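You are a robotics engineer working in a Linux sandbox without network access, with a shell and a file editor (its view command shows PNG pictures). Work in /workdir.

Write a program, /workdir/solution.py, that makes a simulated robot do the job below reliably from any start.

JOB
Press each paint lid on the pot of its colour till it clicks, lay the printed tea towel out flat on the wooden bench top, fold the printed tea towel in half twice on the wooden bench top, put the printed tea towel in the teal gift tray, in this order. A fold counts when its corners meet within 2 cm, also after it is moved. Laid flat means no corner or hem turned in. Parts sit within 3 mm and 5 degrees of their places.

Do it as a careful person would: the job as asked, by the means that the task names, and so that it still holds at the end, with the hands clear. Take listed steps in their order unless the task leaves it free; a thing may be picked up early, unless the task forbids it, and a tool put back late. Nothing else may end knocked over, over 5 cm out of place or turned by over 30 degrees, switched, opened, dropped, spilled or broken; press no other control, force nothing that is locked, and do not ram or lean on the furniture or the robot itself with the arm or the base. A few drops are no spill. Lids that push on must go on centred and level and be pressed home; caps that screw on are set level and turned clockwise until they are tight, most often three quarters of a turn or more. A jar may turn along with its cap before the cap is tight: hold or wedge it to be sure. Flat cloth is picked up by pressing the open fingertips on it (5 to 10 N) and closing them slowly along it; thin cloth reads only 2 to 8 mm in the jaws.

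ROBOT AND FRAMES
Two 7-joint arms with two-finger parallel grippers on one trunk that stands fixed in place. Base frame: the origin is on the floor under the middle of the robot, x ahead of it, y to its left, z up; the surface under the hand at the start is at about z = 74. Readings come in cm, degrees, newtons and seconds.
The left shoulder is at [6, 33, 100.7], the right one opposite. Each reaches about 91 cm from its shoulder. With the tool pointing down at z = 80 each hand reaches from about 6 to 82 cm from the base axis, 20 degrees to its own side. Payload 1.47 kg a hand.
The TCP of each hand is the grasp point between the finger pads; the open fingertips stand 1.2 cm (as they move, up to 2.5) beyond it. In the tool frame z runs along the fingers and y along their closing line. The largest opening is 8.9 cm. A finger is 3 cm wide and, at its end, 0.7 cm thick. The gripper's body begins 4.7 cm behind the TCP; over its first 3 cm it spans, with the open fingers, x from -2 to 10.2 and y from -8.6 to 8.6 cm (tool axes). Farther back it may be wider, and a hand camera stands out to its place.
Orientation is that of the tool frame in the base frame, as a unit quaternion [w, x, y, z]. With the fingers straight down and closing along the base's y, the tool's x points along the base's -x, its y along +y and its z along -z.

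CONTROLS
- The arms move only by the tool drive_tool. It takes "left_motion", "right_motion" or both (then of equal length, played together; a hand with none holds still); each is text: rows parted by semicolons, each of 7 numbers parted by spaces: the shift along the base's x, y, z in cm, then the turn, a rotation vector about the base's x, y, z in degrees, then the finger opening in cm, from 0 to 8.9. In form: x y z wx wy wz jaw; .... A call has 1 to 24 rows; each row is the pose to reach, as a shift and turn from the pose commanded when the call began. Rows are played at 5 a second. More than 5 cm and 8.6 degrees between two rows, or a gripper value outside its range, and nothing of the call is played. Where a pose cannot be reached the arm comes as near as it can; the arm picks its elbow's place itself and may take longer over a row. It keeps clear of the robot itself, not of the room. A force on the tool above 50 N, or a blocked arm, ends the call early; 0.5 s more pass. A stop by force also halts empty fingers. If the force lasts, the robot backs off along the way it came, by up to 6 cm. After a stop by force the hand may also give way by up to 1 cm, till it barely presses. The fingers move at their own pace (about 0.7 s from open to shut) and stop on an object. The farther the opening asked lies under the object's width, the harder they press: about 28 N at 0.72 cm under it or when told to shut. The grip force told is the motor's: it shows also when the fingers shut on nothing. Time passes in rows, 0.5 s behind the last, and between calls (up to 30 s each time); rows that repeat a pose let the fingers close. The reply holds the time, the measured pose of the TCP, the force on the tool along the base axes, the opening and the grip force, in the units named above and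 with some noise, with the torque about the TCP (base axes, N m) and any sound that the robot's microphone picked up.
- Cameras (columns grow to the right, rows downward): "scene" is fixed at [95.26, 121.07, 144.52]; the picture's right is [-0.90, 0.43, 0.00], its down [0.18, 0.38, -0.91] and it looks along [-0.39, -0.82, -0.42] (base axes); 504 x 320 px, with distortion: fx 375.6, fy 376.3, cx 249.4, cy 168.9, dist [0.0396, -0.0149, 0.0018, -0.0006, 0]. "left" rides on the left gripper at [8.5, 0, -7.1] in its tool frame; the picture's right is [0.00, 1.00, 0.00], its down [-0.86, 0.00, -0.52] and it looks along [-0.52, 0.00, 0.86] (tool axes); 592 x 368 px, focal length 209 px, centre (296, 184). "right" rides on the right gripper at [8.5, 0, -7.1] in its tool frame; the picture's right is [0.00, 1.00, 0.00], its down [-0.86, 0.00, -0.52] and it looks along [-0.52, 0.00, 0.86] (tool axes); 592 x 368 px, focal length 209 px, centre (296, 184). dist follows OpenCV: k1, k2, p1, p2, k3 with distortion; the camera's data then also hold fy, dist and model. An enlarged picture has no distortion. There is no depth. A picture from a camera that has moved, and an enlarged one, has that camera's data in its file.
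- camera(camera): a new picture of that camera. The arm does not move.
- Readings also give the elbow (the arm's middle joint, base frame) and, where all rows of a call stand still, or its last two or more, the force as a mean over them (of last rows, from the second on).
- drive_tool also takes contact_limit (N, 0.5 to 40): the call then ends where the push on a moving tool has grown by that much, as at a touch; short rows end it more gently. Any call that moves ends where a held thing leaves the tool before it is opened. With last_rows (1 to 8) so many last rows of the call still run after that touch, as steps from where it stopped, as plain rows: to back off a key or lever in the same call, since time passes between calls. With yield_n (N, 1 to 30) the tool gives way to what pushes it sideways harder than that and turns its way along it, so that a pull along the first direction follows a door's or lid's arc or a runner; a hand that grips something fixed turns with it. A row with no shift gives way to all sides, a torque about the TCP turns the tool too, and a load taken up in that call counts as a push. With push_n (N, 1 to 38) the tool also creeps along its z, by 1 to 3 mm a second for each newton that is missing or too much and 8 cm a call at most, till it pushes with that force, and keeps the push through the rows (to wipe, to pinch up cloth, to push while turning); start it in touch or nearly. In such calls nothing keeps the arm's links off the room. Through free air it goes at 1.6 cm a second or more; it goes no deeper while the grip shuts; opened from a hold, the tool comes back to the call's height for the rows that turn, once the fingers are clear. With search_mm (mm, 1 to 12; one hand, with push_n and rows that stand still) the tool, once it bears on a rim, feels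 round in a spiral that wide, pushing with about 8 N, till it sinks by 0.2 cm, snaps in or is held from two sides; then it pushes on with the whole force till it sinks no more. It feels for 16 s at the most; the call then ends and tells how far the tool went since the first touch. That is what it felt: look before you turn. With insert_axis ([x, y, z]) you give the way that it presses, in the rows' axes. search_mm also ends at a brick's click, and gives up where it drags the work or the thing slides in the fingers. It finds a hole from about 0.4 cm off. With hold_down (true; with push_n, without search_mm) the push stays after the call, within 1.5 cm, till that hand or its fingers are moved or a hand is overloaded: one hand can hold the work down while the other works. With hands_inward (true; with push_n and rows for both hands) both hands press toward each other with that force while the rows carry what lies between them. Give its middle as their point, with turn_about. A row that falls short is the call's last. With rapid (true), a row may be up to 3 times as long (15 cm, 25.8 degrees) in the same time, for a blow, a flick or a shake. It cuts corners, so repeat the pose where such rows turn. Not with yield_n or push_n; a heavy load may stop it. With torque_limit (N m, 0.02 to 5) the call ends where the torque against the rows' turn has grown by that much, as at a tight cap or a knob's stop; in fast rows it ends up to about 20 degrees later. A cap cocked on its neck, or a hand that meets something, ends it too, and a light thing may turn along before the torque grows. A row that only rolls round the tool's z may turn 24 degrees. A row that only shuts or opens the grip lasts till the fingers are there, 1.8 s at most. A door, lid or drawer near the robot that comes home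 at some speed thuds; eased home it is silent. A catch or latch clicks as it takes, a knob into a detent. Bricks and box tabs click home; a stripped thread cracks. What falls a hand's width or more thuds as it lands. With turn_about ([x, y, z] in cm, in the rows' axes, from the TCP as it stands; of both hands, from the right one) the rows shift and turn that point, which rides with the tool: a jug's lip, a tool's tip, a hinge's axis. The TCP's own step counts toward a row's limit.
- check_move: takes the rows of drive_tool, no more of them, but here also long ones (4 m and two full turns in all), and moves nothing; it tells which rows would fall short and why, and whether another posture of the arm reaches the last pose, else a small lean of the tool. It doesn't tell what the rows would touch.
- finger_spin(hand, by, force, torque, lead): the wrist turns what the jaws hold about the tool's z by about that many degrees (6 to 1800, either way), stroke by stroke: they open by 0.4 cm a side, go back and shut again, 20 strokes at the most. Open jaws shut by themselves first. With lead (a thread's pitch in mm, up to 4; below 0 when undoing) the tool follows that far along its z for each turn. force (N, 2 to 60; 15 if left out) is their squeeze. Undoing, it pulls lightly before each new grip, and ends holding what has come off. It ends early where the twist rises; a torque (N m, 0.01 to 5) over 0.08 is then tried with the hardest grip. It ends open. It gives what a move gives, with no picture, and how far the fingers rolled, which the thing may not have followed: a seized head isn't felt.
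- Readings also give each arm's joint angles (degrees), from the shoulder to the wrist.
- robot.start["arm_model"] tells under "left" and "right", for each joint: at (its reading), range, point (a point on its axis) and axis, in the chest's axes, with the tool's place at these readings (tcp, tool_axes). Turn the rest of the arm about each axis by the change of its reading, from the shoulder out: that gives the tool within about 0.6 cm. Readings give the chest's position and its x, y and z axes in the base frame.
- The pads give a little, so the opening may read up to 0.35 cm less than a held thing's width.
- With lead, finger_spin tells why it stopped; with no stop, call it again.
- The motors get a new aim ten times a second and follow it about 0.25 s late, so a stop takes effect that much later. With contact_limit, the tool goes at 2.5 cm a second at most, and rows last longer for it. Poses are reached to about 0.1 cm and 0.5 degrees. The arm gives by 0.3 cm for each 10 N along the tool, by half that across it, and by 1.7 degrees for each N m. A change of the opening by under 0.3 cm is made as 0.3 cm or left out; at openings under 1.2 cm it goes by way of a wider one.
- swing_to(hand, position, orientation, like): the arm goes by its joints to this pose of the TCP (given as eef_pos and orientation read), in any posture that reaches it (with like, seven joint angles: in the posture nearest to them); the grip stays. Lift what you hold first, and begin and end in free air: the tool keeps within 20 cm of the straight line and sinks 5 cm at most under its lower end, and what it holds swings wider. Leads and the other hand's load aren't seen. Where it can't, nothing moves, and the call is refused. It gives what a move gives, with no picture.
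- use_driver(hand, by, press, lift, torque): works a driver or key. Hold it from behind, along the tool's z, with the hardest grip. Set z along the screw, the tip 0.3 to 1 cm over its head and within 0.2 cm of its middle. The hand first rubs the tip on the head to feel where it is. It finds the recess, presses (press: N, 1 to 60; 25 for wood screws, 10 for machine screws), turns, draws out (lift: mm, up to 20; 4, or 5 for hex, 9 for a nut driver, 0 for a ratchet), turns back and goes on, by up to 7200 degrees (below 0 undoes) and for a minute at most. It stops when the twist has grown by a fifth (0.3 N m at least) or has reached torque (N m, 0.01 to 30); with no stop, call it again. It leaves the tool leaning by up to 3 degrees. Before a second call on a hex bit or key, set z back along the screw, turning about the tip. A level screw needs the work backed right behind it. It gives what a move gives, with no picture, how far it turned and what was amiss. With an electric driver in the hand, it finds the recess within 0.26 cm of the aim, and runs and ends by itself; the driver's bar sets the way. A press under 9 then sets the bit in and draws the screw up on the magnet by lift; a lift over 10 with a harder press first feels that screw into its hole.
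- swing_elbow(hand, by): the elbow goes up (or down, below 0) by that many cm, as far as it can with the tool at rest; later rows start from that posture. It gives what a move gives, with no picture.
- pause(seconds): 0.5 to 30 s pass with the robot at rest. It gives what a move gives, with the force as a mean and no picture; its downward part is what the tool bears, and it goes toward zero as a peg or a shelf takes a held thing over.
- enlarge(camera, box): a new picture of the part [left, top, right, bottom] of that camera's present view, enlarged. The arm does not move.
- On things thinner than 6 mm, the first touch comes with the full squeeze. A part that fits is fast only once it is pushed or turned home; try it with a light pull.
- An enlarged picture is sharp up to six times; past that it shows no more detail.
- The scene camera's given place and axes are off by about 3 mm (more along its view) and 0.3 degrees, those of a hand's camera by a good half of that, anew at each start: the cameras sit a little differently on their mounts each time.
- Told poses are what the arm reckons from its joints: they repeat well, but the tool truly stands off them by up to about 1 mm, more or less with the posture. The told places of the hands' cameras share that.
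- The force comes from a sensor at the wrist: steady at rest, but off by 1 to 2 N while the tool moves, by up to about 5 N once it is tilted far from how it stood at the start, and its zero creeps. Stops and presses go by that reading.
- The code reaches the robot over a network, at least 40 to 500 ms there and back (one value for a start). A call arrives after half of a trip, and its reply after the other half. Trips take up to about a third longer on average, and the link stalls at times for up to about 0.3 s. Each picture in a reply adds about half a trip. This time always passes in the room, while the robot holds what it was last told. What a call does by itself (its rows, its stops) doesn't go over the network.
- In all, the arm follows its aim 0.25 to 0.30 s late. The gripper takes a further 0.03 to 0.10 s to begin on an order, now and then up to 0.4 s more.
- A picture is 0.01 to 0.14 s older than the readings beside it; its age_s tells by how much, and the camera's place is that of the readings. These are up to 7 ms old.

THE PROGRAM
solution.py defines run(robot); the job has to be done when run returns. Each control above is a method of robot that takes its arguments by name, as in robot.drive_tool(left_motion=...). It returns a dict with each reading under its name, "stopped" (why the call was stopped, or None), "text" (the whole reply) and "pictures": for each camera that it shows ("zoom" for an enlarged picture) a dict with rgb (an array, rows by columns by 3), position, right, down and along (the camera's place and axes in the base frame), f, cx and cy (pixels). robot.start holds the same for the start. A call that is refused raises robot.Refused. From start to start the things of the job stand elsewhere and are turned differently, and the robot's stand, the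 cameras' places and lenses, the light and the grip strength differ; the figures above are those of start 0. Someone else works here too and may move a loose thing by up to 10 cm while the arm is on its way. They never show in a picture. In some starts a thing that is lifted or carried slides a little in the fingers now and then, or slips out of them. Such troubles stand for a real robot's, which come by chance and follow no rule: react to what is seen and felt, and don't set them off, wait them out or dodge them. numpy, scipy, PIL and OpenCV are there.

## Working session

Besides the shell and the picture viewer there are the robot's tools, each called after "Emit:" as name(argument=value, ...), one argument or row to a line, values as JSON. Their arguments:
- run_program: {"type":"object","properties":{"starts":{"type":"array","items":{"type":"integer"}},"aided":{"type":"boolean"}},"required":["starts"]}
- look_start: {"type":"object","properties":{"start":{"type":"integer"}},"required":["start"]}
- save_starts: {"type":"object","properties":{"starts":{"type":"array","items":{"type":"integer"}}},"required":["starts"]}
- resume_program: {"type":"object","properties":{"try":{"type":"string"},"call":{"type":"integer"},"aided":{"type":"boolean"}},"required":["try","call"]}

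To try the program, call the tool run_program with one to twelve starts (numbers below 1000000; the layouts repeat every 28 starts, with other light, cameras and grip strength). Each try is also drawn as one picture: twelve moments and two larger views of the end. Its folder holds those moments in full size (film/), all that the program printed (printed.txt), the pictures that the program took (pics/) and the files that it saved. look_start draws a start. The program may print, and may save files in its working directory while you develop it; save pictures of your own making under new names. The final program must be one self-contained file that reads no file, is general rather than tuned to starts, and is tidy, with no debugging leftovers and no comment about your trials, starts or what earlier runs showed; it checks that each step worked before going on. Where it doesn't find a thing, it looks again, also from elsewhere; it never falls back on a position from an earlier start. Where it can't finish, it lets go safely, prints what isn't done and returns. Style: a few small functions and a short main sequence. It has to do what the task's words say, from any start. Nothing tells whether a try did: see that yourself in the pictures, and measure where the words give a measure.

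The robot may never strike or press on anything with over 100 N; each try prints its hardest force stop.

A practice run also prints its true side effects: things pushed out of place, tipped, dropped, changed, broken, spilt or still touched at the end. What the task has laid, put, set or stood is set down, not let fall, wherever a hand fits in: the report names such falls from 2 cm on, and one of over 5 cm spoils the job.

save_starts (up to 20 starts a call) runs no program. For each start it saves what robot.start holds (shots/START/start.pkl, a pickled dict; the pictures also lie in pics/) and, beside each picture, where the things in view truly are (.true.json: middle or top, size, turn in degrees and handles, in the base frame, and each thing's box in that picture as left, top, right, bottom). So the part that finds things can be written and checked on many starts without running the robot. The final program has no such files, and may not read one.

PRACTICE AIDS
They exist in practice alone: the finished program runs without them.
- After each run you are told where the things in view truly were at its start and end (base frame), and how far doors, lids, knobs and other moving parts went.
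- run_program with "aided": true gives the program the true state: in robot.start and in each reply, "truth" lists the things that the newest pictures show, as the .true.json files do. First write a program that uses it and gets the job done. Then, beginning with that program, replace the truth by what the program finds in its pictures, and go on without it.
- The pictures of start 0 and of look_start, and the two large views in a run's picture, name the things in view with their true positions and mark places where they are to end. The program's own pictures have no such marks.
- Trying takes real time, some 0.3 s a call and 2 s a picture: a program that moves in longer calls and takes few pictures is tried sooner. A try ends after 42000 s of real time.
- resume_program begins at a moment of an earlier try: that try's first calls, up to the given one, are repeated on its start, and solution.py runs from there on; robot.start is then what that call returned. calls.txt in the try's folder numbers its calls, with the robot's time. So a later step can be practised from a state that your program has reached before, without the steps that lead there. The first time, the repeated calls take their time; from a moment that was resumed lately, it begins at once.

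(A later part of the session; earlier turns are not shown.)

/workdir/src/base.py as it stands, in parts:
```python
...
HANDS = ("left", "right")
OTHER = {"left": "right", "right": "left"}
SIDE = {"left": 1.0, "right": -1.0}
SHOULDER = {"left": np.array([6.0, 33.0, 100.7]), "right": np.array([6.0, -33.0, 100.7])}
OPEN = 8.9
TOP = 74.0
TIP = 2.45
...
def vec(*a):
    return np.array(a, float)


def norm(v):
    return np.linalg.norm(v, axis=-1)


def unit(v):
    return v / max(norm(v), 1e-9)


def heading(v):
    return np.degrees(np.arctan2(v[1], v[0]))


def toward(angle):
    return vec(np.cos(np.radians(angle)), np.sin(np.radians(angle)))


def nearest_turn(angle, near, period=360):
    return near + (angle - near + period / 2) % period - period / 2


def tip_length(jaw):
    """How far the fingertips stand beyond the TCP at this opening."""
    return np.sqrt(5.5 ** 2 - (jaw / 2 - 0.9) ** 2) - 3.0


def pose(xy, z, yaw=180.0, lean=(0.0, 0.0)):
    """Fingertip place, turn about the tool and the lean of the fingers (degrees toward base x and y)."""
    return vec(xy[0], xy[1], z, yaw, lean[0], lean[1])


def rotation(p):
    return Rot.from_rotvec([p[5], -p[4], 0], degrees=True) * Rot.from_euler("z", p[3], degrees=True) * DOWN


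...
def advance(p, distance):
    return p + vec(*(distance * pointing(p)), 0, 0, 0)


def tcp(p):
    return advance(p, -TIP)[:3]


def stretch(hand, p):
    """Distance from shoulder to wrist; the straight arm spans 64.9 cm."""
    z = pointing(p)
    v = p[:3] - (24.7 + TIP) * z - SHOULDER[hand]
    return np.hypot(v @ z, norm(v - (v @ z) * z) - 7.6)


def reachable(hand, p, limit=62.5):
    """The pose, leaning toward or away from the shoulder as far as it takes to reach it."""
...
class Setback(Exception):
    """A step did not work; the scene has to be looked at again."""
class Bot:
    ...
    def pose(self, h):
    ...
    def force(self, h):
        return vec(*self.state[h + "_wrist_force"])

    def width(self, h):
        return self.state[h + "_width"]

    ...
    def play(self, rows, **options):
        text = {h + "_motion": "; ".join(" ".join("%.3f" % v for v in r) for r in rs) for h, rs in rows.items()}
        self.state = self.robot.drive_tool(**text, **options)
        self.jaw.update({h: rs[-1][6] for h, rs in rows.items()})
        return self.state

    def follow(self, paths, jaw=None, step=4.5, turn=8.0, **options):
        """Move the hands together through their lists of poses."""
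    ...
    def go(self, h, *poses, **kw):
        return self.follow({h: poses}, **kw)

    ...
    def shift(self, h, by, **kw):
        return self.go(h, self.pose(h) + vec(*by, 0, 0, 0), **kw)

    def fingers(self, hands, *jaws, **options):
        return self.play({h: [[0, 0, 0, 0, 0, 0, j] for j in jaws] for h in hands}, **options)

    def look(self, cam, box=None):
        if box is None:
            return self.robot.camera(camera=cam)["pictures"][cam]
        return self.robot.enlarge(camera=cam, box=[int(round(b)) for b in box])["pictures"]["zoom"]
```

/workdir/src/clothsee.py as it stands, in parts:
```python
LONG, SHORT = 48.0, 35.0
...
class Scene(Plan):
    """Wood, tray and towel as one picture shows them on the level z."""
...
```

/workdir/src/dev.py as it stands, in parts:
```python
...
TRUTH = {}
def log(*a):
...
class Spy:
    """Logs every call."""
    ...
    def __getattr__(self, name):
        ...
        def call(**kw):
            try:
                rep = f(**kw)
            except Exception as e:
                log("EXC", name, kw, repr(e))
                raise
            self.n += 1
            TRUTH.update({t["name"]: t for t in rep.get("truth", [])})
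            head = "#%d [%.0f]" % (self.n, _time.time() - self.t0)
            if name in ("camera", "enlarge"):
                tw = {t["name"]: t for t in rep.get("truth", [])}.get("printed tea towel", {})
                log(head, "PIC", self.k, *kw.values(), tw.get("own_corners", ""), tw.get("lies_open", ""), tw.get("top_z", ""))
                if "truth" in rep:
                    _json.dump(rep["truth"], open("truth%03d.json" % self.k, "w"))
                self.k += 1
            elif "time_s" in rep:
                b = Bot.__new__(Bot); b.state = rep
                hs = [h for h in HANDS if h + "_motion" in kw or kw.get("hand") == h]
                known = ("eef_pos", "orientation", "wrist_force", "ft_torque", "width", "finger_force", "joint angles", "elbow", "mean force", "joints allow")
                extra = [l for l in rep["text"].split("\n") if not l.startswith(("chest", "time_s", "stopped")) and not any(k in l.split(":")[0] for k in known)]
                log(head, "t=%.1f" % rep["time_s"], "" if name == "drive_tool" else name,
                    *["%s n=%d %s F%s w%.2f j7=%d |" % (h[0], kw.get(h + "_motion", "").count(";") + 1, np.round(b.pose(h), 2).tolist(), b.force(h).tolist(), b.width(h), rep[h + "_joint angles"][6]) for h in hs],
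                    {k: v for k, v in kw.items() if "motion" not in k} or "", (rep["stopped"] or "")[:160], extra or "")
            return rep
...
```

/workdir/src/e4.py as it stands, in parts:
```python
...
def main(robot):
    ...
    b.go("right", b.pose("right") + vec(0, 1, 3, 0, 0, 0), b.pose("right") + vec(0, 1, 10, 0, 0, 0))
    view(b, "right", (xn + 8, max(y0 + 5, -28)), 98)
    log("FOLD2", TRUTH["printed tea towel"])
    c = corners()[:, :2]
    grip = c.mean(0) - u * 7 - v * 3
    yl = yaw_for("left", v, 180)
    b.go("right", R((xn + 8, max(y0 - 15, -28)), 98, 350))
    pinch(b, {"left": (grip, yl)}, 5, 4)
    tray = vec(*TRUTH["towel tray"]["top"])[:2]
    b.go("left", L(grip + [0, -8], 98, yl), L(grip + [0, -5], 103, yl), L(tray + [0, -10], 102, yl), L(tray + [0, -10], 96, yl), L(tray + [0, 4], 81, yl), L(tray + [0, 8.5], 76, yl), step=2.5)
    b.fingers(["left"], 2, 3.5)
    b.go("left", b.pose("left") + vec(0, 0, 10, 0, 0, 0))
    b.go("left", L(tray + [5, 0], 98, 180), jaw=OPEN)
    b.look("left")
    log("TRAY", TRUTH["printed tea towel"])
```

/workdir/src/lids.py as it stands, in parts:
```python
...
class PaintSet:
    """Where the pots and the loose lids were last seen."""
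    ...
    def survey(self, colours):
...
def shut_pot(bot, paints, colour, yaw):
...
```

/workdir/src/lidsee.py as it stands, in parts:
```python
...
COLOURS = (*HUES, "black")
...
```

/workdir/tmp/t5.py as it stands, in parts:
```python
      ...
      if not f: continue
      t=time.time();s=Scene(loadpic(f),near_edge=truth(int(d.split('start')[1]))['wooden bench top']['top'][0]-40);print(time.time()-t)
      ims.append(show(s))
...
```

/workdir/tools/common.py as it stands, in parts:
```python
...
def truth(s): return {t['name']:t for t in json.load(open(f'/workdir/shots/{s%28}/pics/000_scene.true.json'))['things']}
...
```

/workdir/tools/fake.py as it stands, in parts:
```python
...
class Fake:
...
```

View /workdir/tmp/a.png

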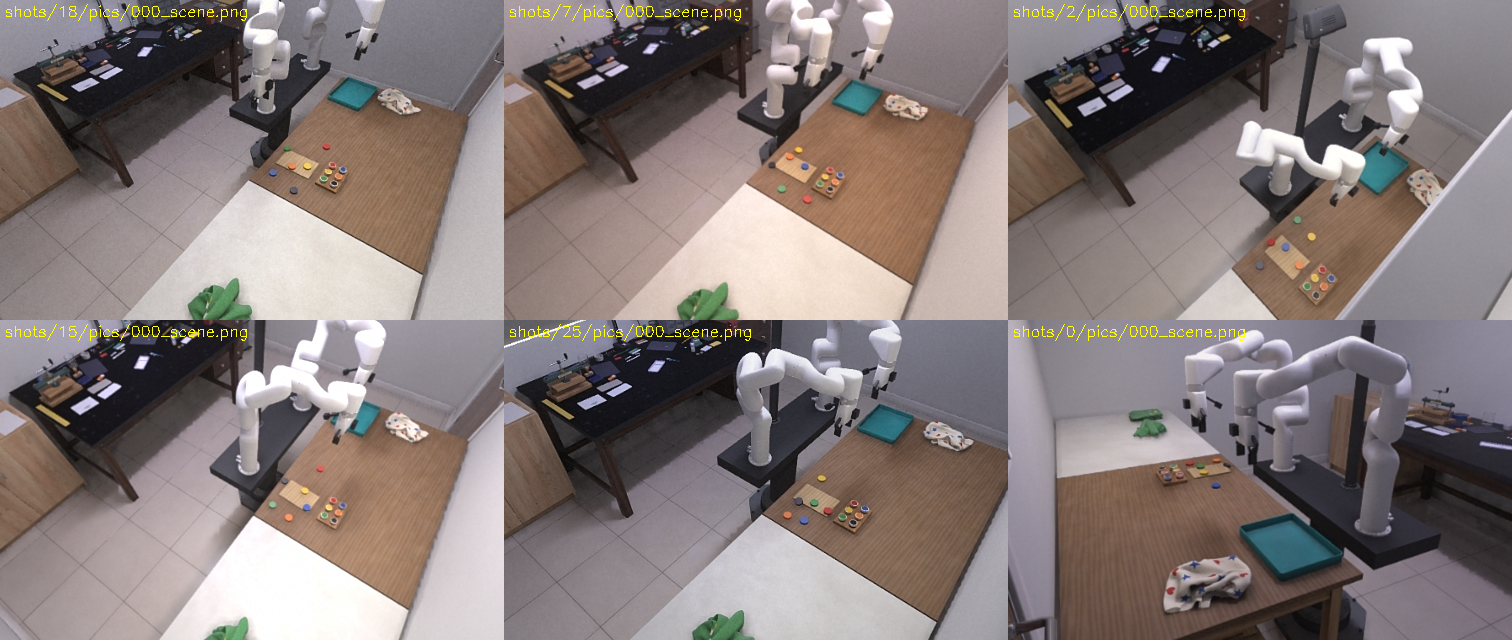

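```bash
cd /workdir && cat >> src/clothsee.py <<'E'

    def points(self):
        return self.xy[self.cloth]

    def farthest(self, direction):
        points = self.points()
        if len(points) < 100:
            raise Setback("the towel is not to be seen")
        return points[np.argmax(points @ direction)]

    def corner(self, u, v):
        """The towel's corner between its sides that face u and v."""
        points = self.points()
        near = points[norm(points - self.farthest(u + v)) < 4]
        return u * np.percentile(near @ u, 99) + v * np.percentile(near @ v, 99)

    def ears(self):
        """Places where the outline turns sharply outward, each with the way it points."""
        outline = max(cv2.findContours(np.uint8(self.cloth), cv2.RETR_EXTERNAL, cv2.CHAIN_APPROX_NONE)[0], key=len)[:, 0]
        xy = self.xy[outline[:, 1], outline[:, 0]]
        arms = [xy - np.roll(xy, int(k / self.cell), 0) for k in (4, -4)]
        out = sum(a / norm(a)[:, None].clip(0.01) for a in arms)
        sharp = norm(out) + 1e-6 * xy[:, 0]
        tips = (sharp > 0.9) & (sharp == ndi.maximum_filter1d(sharp, int(6 / self.cell), mode="wrap"))
        return [(xy[i], unit(out[i])) for i in np.nonzero(tips)[0] if self.covers(xy[i] - unit(out[i]))]

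    def covers(self, xy):
        return ndi.map_coordinates(self.cloth, ((xy - self.low) / self.cell)[:, None], order=0)[0]
E
cat > src/e8.py <<'E'


FACING = {"left": 270.0, "right": 90.0}
X, Y = np.eye(2)
STARTS = [20, 24, 13, 7, 25, 27, 1, 4, 0, 21, 18, 22]
_i = STARTS.index(START) if START in STARTS else 0
V = dict(d1=[3.0, 4.2, 5.6][_i % 3], pin=[1, 0][_i // 3 % 2], rel=["sweep", "unpinch"][_i // 6 % 2],
         d2=[5.6, 4.2, 5.6, 7.0][_i % 4], multi=["pin", "pin", "inside", "pin", "sym", "sym"][_i % 6])


def level_reach(hand, p):
    way = toward(p[3]) * np.sign(toward(p[3]) @ (p[:2] - SHOULDER[hand][:2]))
    p = p.copy()
    for _ in range(12):
        if stretch(hand, p) > 63.8:
            p[4:] += 2 * way
    return p


def raised(p, dz):
    return p + vec(0, 0, dz, 0, 0, 0)


def zoom(bot, hands, tag):
    for h in hands:
        bot.look(h, (166, 130, 426, 292))
    log("Z_" + tag, *[bot.width(h) for h in hands])


def probe(bot, h, xy, yaw):
    bot.go(h, level_reach(h, pose(xy, TOP + 3.5, yaw)), level_reach(h, pose(xy, TOP + 1.6, yaw)), jaw=1.8)
    f0 = bot.force(h)[2]
    bot.shift(h, (0, 0, -2.0), step=0.3, contact_limit=3)
    z = bot.pose(h)[2]
    log("PROBE", z, bot.force(h)[2] - f0)
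    bot.shift(h, (0, 0, 3))
    return z


def pinch(bot, bites, opening, floor, pin=0, step_up=0.0, force=7, tag=None):
    """bites: hand -> (middle, outward, yaw)"""
    def at(h, jaw):
        xy, out, yaw = bites[h]
        p = level_reach(h, pose(xy - out * pin * (opening - jaw) / 2, floor - step_up / 2, yaw))
        p[4:] -= out * np.degrees(np.arcsin(step_up / max(jaw, 3.5)))
        p[2] += step_up / 2 * max(0, 1 - jaw / 3.5) + 1.2 * np.sin(np.radians(abs(p[4:] @ toward(yaw))))
        return advance(p, TIP - tip_length(jaw))
    bot.follow({h: [reachable(h, raised(at(h, opening), 8), 64), raised(at(h, opening), 2.5), raised(at(h, opening), 1.5)] for h in bites}, jaw=opening)
    zero = {h: bot.force(h)[2] for h in bites}
    bot.follow({h: [raised(at(h, opening), 0.4), at(h, opening)] for h in bites}, step=0.4)
    for _ in range(4):
        dz = {h: np.clip((bot.force(h)[2] - zero[h] - force) / 33, -0.25, 0.6) for h in bites}
        if all(bot.force(h)[2] - zero[h] > 1.5 for h in bites):
            break
        bot.play({h: [[0, 0, dz[h], 0, 0, 0, opening]] for h in bites})
    if tag:
        zoom(bot, bites, tag + "_open")
    jaws = [*np.arange(opening, 1.3, -0.5), 0]
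    bot.play({h: [[*(tcp(at(h, j)) - tcp(at(h, opening)) + (0, 0, dz[h])), *(rotation(at(h, j)) * rotation(at(h, opening)).inv()).as_rotvec(degrees=True), j] for j in jaws] for h in bites})
    bot.follow({h: [raised(level_reach(h, pose(bot.pose(h), floor, bites[h][2])), 2.5)] for h in bites}, step=1.5)
    if tag:
        zoom(bot, bites, tag + "_up")
    return all(bot.width(h) > 0.08 for h in bites)


def release(bot, outs, floor, depth, mode, tag):
    bot.follow({h: [raised(bot.pose(h), floor + (0.35 if mode == "sweep" else 0.15) + 1.2 * np.sin(np.radians(norm(bot.pose(h)[4:]))) - bot.pose(h)[2])] for h in outs}, step=0.5)
    zoom(bot, outs, tag + "_down")
    if mode == "sweep":
        rows = {h: [[0, 0, 0, 0, 0, 0, 1.5]] + [[*(o * s), 0, 0, 0, 0, min(1.5 + 2 * s, depth + 1)] for s in np.arange(1, depth * 1.5 + 2, 1.0)] for h, o in outs.items()}
    else:
        rows = {h: [[*(o * j / 2), tip_length(j) - tip_length(0), 0, 0, 0, j] for j in np.arange(1.3, depth + 1.5, 0.7)] for h, o in outs.items()}
    bot.play(rows)
    bot.follow({h: [raised(bot.pose(h), 4)] for h in outs})
    zoom(bot, outs, tag + "_free")


def lookout(h, xy, z=108):
    return reachable(h, pose(xy, z, FACING[h]))


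def see(bot, h, **kw):
    return Scene(bot.look(h), near_edge=G["xn"], **kw)


def take(bot, h, xy, yaw, opening=5.0):
    for k in range(2):
        if pinch(bot, {h: (xy, toward(yaw + 90), yaw)}, opening + 1.5 * k, TOP + 0.4):
            return
    raise Setback("missed")


def trail(bot, h):
    """Hand h lays what it holds toward its own side; the other hand takes the trailing tip. Returns the length."""
    o, s, x = OTHER[h], SIDE[h], G["xn"] + 16
    yc = np.clip(0, G["y0"] - 13, G["y0"] + 13)
    P = lambda y, z: reachable(h, pose((x, yc + s * y), z, FACING[h]))
    here = bot.pose(h)
    wait = lookout(o, (x - 5, yc - s * 34), 102)
    bot.follow({h: [reachable(h, pose((here[:2] + (x, yc)) / 2, 118, FACING[h])), P(-9, 133)], o: [wait, wait]})
    bot.go(h, P(3, 122), P(12, 104), P(36, 90), step=3.5)
    bot.go(o, lookout(o, (x, yc - s * 3), 98))
    for _ in range(3):
        scene = see(bot, o)
        tip = scene.farthest(-s * Y)
        short = 7 - s * (tip[1] - yc)
        log("TIP", tip, short)
        if short < 3:
            break
        bot.go(h, P(min(s * (bot.pose(h)[1] - yc) + short + 1, 58), 90), step=3.5)
    length = norm(bot.pose(h)[:3] - (*tip, TOP)) - 1
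    points = scene.points()
    spot = points[abs(norm(points - tip) - 2.8) < 0.5].mean(0)
    take(bot, o, spot, FACING[o], 5.5)
    zoom(bot, [o], "tip")
    c = np.array(TRUTH["printed tea towel"]["own_corners"])
    log("TRAIL", length, *[norm(c - bot.pose(k)[:3]) for k in (h, o)])
    return length


def both(centre, z, span, yaws=FACING):
    return {h: reachable(h, pose(centre + SIDE[h] * Y * span / 2, z, yaws[h]), 63.5) for h in HANDS}


def through(bot, *stations, **kw):
    return bot.follow({h: [s[h] for s in stations] for h in stations[0]}, **kw)


def spread(bot, span, depth, tag):
    xn, yl = G["xn"], np.clip(0, G["y0"] - 4, G["y0"] + 4)
    near = max(xn + 2, 26)
    free = LONG - depth
    far = near + LONG + 3
    while stretch("left", both(vec(far, yl), TOP + free + 3, span)["left"]) > 63.6:
        far -= 1
    log("SPREAD", near, far, both(vec(far, yl), TOP + free + 3, span))
    through(bot, both(vec(near + 14, yl), 100, span - 1), both(vec(far - 22, yl), TOP + free + 6, span))
    bot.look("scene")
    through(bot, both(vec(far, yl), TOP + free + 3, span))
    through(bot, both(vec(far - 2, yl), TOP + free - 4, span), both(vec(near + depth + 12, yl), TOP + 7, span), both(vec(near + depth + 4, yl), TOP + 2.2, span), both(vec(near + depth, yl), TOP + 1.5, span), step=3.5)
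    release(bot, dict.fromkeys(HANDS, -X), TOP + 0.2, depth, V["rel"], tag)
    return overview(bot, vec(near + 22, yl), 108, tag)


def overview(bot, centre, z, tag):
    through(bot, {"left": lookout("left", (centre[0] - 8, centre[1] + 22), z), "right": lookout("right", centre + (0, -(z - 82) / 3), z)}, jaw=OPEN)
    scene = see(bot, "right")
    log("VIEW_" + tag, scene.cloth.sum() * 0.04 / 1680, TRUTH["printed tea towel"])
    return scene


def grip_edge(bot, scene, out, sides, yaws, depth, layers, tag):
    """Returns the span."""
    corners = {h: scene.corner(out, sides[h]) for h in HANDS}
    log("CORNERS", *corners.values())
    mode = V["multi"] if layers > 1 else ["sym", "pin"][V["pin"]]
    floor, up = TOP + 0.2, 0.15
    if layers > 1:
        p = corners["right"] - sides["right"] * 2
        up = probe(bot, "right", p - out * depth, yaws["right"]) - probe(bot, "right", p + out * 3, yaws["right"])
        log("THICK", layers, up)
        floor = TOP + up
    gap = -1.2 if mode == "inside" else 0.6
    depth += 1.8 * (mode == "inside")
    bites = {h: (corners[h] - sides[h] * (1.5 + 0.5 * (layers > 1)) + out * (gap - depth) / 2, out, nearest_turn(heading(out) + 90, yaws[h], 180)) for h in HANDS}
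    ok = pinch(bot, bites, depth + gap, floor, mode == "pin", 0 if mode == "inside" else up, 12 if mode == "inside" else 7, tag)
    log("GRIP_" + tag, ok, *[bot.width(h) for h in HANDS], TRUTH["printed tea towel"]["own_corners"])
    return norm(bites["left"][0] - bites["right"][0]), depth


def fold(bot, scene, u, sides, yaws, length, depth, layers, last, tag):
    tail = {h: scene.corner(u, sides[h]) for h in HANDS}
    span, depth = grip_edge(bot, scene, -u, sides, yaws, depth, layers, tag)
    end = (tail["left"] + tail["right"]) / 2
    drag = max(0, end @ u - last)
    end -= drag * u
    high = length / 2 - depth

    def at(back, z, reach=lambda h, p: reachable(h, p, 63.5)):
        return {h: reach(h, pose(end - u * back + sides[h] * span / 2, TOP + z, nearest_turn(heading(u) + 90, yaws[h], 180))) for h in HANDS}
    through(bot, at(length / 2 + (0.45 * high if drag else 1), high), at(length / 2 - 2, high - 1.5), at(depth + 6, 7), step=3)
    for h in HANDS:
        guess = end + sides[h] * span / 2
        tail[h] = see(bot, h, z=TOP + 0.2 * layers, area=(guess - 9, guess + 9), cell=0.1).corner(u, sides[h])
    log("TAIL_" + tag, end, drag, *tail.values(), TRUTH["printed tea towel"]["own_corners"])
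    if norm((tail["left"] + tail["right"]) / 2 - end) < 6 and abs(norm(tail["left"] - tail["right"]) - span - 3) < 4:
        end = (tail["left"] + tail["right"]) / 2
        v = unit(tail["left"] - tail["right"])
        u, sides = unit(u - v * (u @ v)), {"left": v, "right": -v}
    through(bot, at(depth + 2, 3.5, level_reach), at(depth, 1.6 + 0.4 * layers, level_reach), step=2)
    release(bot, dict.fromkeys(HANDS, u), TOP + 0.4 * layers, depth, V["rel"], tag)
    return overview(bot, end - u * length / 4, 108 if layers == 1 else 96, tag)


def axes(scene):
    angle = nearest_turn(cv2.minAreaRect(np.float32(scene.points()))[2], 0, 90)
    return toward(angle), toward(angle + 90)


def to_tray(bot, scene):
    u, v = axes(scene)
    span, depth = grip_edge(bot, scene, -v, {"left": u, "right": -u}, dict.fromkeys(HANDS, 180), V["d2"], 4, "tray")
    t = TRUTH["towel tray"]
    tray, turn = vec(*t["top"][:2]), nearest_turn(t["yaw"], 0, 90)
    w = toward(turn)
    start = (bot.pose("left")[:2] + bot.pose("right")[:2]) / 2
    hang = SHORT / 2 - depth

    def at(xy, z, angle, reach=lambda h, p: reachable(h, p, 63.5)):
        return {h: reach(h, pose(xy + SIDE[h] * toward(angle) * span / 2, TOP + z, 180 + angle)) for h in HANDS}
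    first = tray - w * 8.5
    lift = start + v * hang * 0.7
    through(bot, at(lift, hang, heading(u)), *[at(lift + (first - lift) * k, hang + 7, heading(u) + (turn + 90 - heading(u)) * min(1, 1.5 * k)) for k in np.linspace(0, 1, 10)], step=3)
    bot.look("scene")
    last = tray + w * (SHORT / 4 - depth)
    through(bot, at(first, hang + 1, turn + 90), at(last - w * 3, 4.5, turn + 90, level_reach), at(last, 2.8, turn + 90, level_reach), step=2)
    release(bot, dict.fromkeys(HANDS, w), TOP + 1.2, depth - 0.7, "unpinch", "tray")
    through(bot, {"left": lookout("left", tray + (0, 5), 100), "right": lookout("right", tray - (5, 35), 100)})
    bot.look("left")
    log("VIEW_tray", TRUTH["printed tea towel"])


def open_out(bot):
    h = "left"
    bot.go("right", lookout("right", (G["xn"] + 12, G["y0"] - 25), 102), jaw=OPEN)
    tw = vec(*TRUTH["printed tea towel"]["centre"])[:2]
    bot.go(h, lookout(h, tw - (8, 0), 92))
    take(bot, h, tw - (3, 0), FACING[h])
    trail(bot, h)
    for _ in range(3):
        bot.fingers([h], OPEN)
        h = OTHER[h]
        length = trail(bot, h)
        if length > 47:
            break
    span = min(length, 54) - 1.5
    xn, y0 = G["xn"], np.clip(0, G["y0"] - 6, G["y0"] + 6)
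    through(bot, both(vec(xn + 20, y0), 104, span - 8), both(vec(xn + 34, y0), 108, span))
    through(bot, both(vec(xn + 34, y0), 102, span), both(vec(xn + 10, y0), 82, span), both(vec(xn + 4, y0), 80, span), step=3.5)
    bot.fingers(["right"], 5)
    bot.go("right", raised(bot.pose("right"), 5), lookout("right", (xn + 22, y0 - 6), 104))
    scene = see(bot, "right")
    hold = bot.pose("left")[:2]
    ears = scene.ears()
    ear, out = min(ears, key=lambda e: abs(norm(e[0] - hold) - 32.5) + 8 * (1 - e[1][0]))
    log("EARS", [(np.round(e[0]).tolist(), round(norm(e[0] - hold), 1)) for e in ears], ear, TRUTH["printed tea towel"]["own_corners"])
    take(bot, "right", ear - out * 2.6, heading(hold - ear), 4.5)
    zoom(bot, ["right"], "ear")
    return spread(bot, np.clip(norm(bot.pose("left")[:3] - bot.pose("right")[:3]), 26, 31), 3.5, "first")


G = {}


def main(robot):
    bot = Bot(Spy(robot))
    log(V)
    bx, by, _ = TRUTH["wooden bench top"]["top"]
    G.update(xn=bx - 40, y0=by - 2)
    bot.go("left", pose((35, 35), 105, 200))
    paints = PaintSet(bot)
    if START >= 0:
        paints.survey(COLOURS)
    for colour in [c for c, p in paints.lids.items() if p[1] > by - 29]:
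        for yaw in (180, 180, 260):
            try:
                shut_pot(bot, paints, colour, yaw)
                break
            except Setback as trouble:
                log("SETBACK", colour, trouble)
                paints.lids.pop(colour, None)
    for _ in range(2):
        scene = open_out(bot)
        if TRUTH["printed tea towel"]["lies_open"] > 0.65:
            break
    span, depth = grip_edge(bot, scene, -X, {"left": Y, "right": -Y}, FACING, V["d1"], 1, "flat")
    scene = spread(bot, 32, depth, "flat")
    u, v = axes(scene)
    scene = fold(bot, scene, u, {"left": v, "right": -v}, FACING, LONG, V["d1"], 1, max(G["xn"] + 3, 32) + 24, "one")
    u, v = axes(scene)
    scene = fold(bot, scene, -v, {"left": u, "right": -u}, dict.fromkeys(HANDS, 180), SHORT, V["d2"], 2, max(18, -(G["y0"] + 24 - 17.5)), "two")
    to_tray(bot, scene)


def run(robot):
    try:
        main(robot)
    except Exception:
        log(_tb.format_exc())
E
cat src/base.py src/geom.py src/dev.py src/lidsee.py src/lids.py src/clothsee.py src/e8.py > solution.py
cat > tmp/t6.py <<'E'
import sys; sys.path.insert(0,'tools')
from fake import *
g={}; exec(open('solution.py').read(),g)
k=int(sys.argv[1]); t=truth(k); bx,by,_=t['wooden bench top']['top']
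class S(g['Scene']):
    def __init__(s,pic,z=74,area=g['BENCH_AREA'],cell=0.2,near_edge=0):
        super().__init__(pic,z,area,cell,near_edge)
        s.cloth=(abs(s.xy[...,0]-(bx-22))<14)&(abs(s.xy[...,1]-by)<17)
g['Scene']=S
g['run'](Fake(k))
E
python3 tmp/t6.py 18 | grep -v "^#" | cut -c1-220 | tail -42
```

```text
Z_first_down 0.3 0.3
Z_first_free 4.5 4.5
VIEW_first 0.57 {'name': 'printed tea towel', 'centre': [72.6, 19.2, 76.0], 'corners': [[61.3, 16.7, 77.3], [79.6, 8.9, 76.6], [87.9, 20.2, 75.0], [66.6, 28.9, 77.4]], 'top_z': 80.3, 'own_corners': [[79.5, 23.2, 74.1], [
CORNERS [36.4, -11.0] [36.4, -44.8]
Z_flat_open 3.6 3.6
Z_flat_up 0.3 0.3
GRIP_flat True 0.3 0.3 [[79.5, 23.2, 74.1], [72.5, 25.7, 74.1], [74.6, 20.3, 74.8], [77.9, 23.3, 75.2]]
SPREAD 34.3 83.3 {'left': array([ 83.3       ,  -9.8       , 122.        , 270.        ,
        68.2383302 , -37.78267183]), 'right': array([ 83.3       , -41.8       , 122.        ,  90.        ,
        45.70478548,  -5.20313211])}
Z_flat_down 0.3 0.3
Z_flat_free 4.0 4.0
VIEW_flat 0.57 {'name': 'printed tea towel', 'centre': [72.6, 19.2, 76.0], 'corners': [[61.3, 16.7, 77.3], [79.6, 8.9, 76.6], [87.9, 20.2, 75.0], [66.6, 28.9, 77.4]], 'top_z': 80.3, 'own_corners': [[79.5, 23.2, 74.1], [7
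CORNERS [36.4, -11.0] [36.4, -44.8]
Z_one_open 3.6 3.6
Z_one_up 0.3 0.3
GRIP_one True 0.3 0.3 [[79.5, 23.2, 74.1], [72.5, 25.7, 74.1], [74.6, 20.3, 74.8], [77.9, 23.3, 75.2]]
TAIL_one [59.3, -27.9] 4.9 [64.2, -10.9] [64.2, -44.8] [[79.5, 23.2, 74.1], [72.5, 25.7, 74.1], [74.6, 20.3, 74.8], [77.9, 23.3, 75.2]]
Z_one_down 0.3 0.3
Z_one_free 4.0 4.0
VIEW_one 0.57 {'name': 'printed tea towel', 'centre': [72.6, 19.2, 76.0], 'corners': [[61.3, 16.7, 77.3], [79.6, 8.9, 76.6], [87.9, 20.2, 75.0], [66.6, 28.9, 77.4]], 'top_z': 80.3, 'own_corners': [[79.5, 23.2, 74.1], [72
CORNERS [64.2, -11.0] [36.4, -11.0]
PROBE 73.6 0.0
PROBE 73.6 0.0
THICK 2 0.0
Z_two_open 6.2 6.2
Z_two_up 0.3 0.3
GRIP_two True 0.3 0.3 [[79.5, 23.2, 74.1], [72.5, 25.7, 74.1], [74.6, 20.3, 74.8], [77.9, 23.3, 75.2]]
TAIL_two [50.3, -23.3] 21.5 [64.3, -32.3] [36.3, -32.3] [[79.5, 23.2, 74.1], [72.5, 25.7, 74.1], [74.6, 20.3, 74.8], [77.9, 23.3, 75.2]]
Z_two_down 0.3 0.3
Z_two_free 6.6 6.6
VIEW_two 0.57 {'name': 'printed tea towel', 'centre': [72.6, 19.2, 76.0], 'corners': [[61.3, 16.7, 77.3], [79.6, 8.9, 76.6], [87.9, 20.2, 75.0], [66.6, 28.9, 77.4]], 'top_z': 80.3, 'own_corners': [[79.5, 23.2, 74.1], [72
CORNERS [64.2, -44.8] [36.4, -44.8]
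PROBE 73.6 0.0
PROBE 73.6 0.0
THICK 4 0.0
Z_tray_open 6.2 6.2
Z_tray_up 0.3 0.3
GRIP_tray True 0.3 0.3 [[79.5, 23.2, 74.1], [72.5, 25.7, 74.1], [74.6, 20.3, 74.8], [77.9, 23.3, 75.2]]
Z_tray_down 0.3 0.3
Z_tray_free 6.2 6.2
VIEW_tray {'name': 'printed tea towel', 'centre': [72.6, 19.2, 76.0], 'corners': [[61.3, 16.7, 77.3], [79.6, 8.9, 76.6], [87.9, 20.2, 75.0], [66.6, 28.9, 77.4]], 'top_z': 80.3, 'own_corners': [[79.5, 23.2, 74.1], [72.5, 
```

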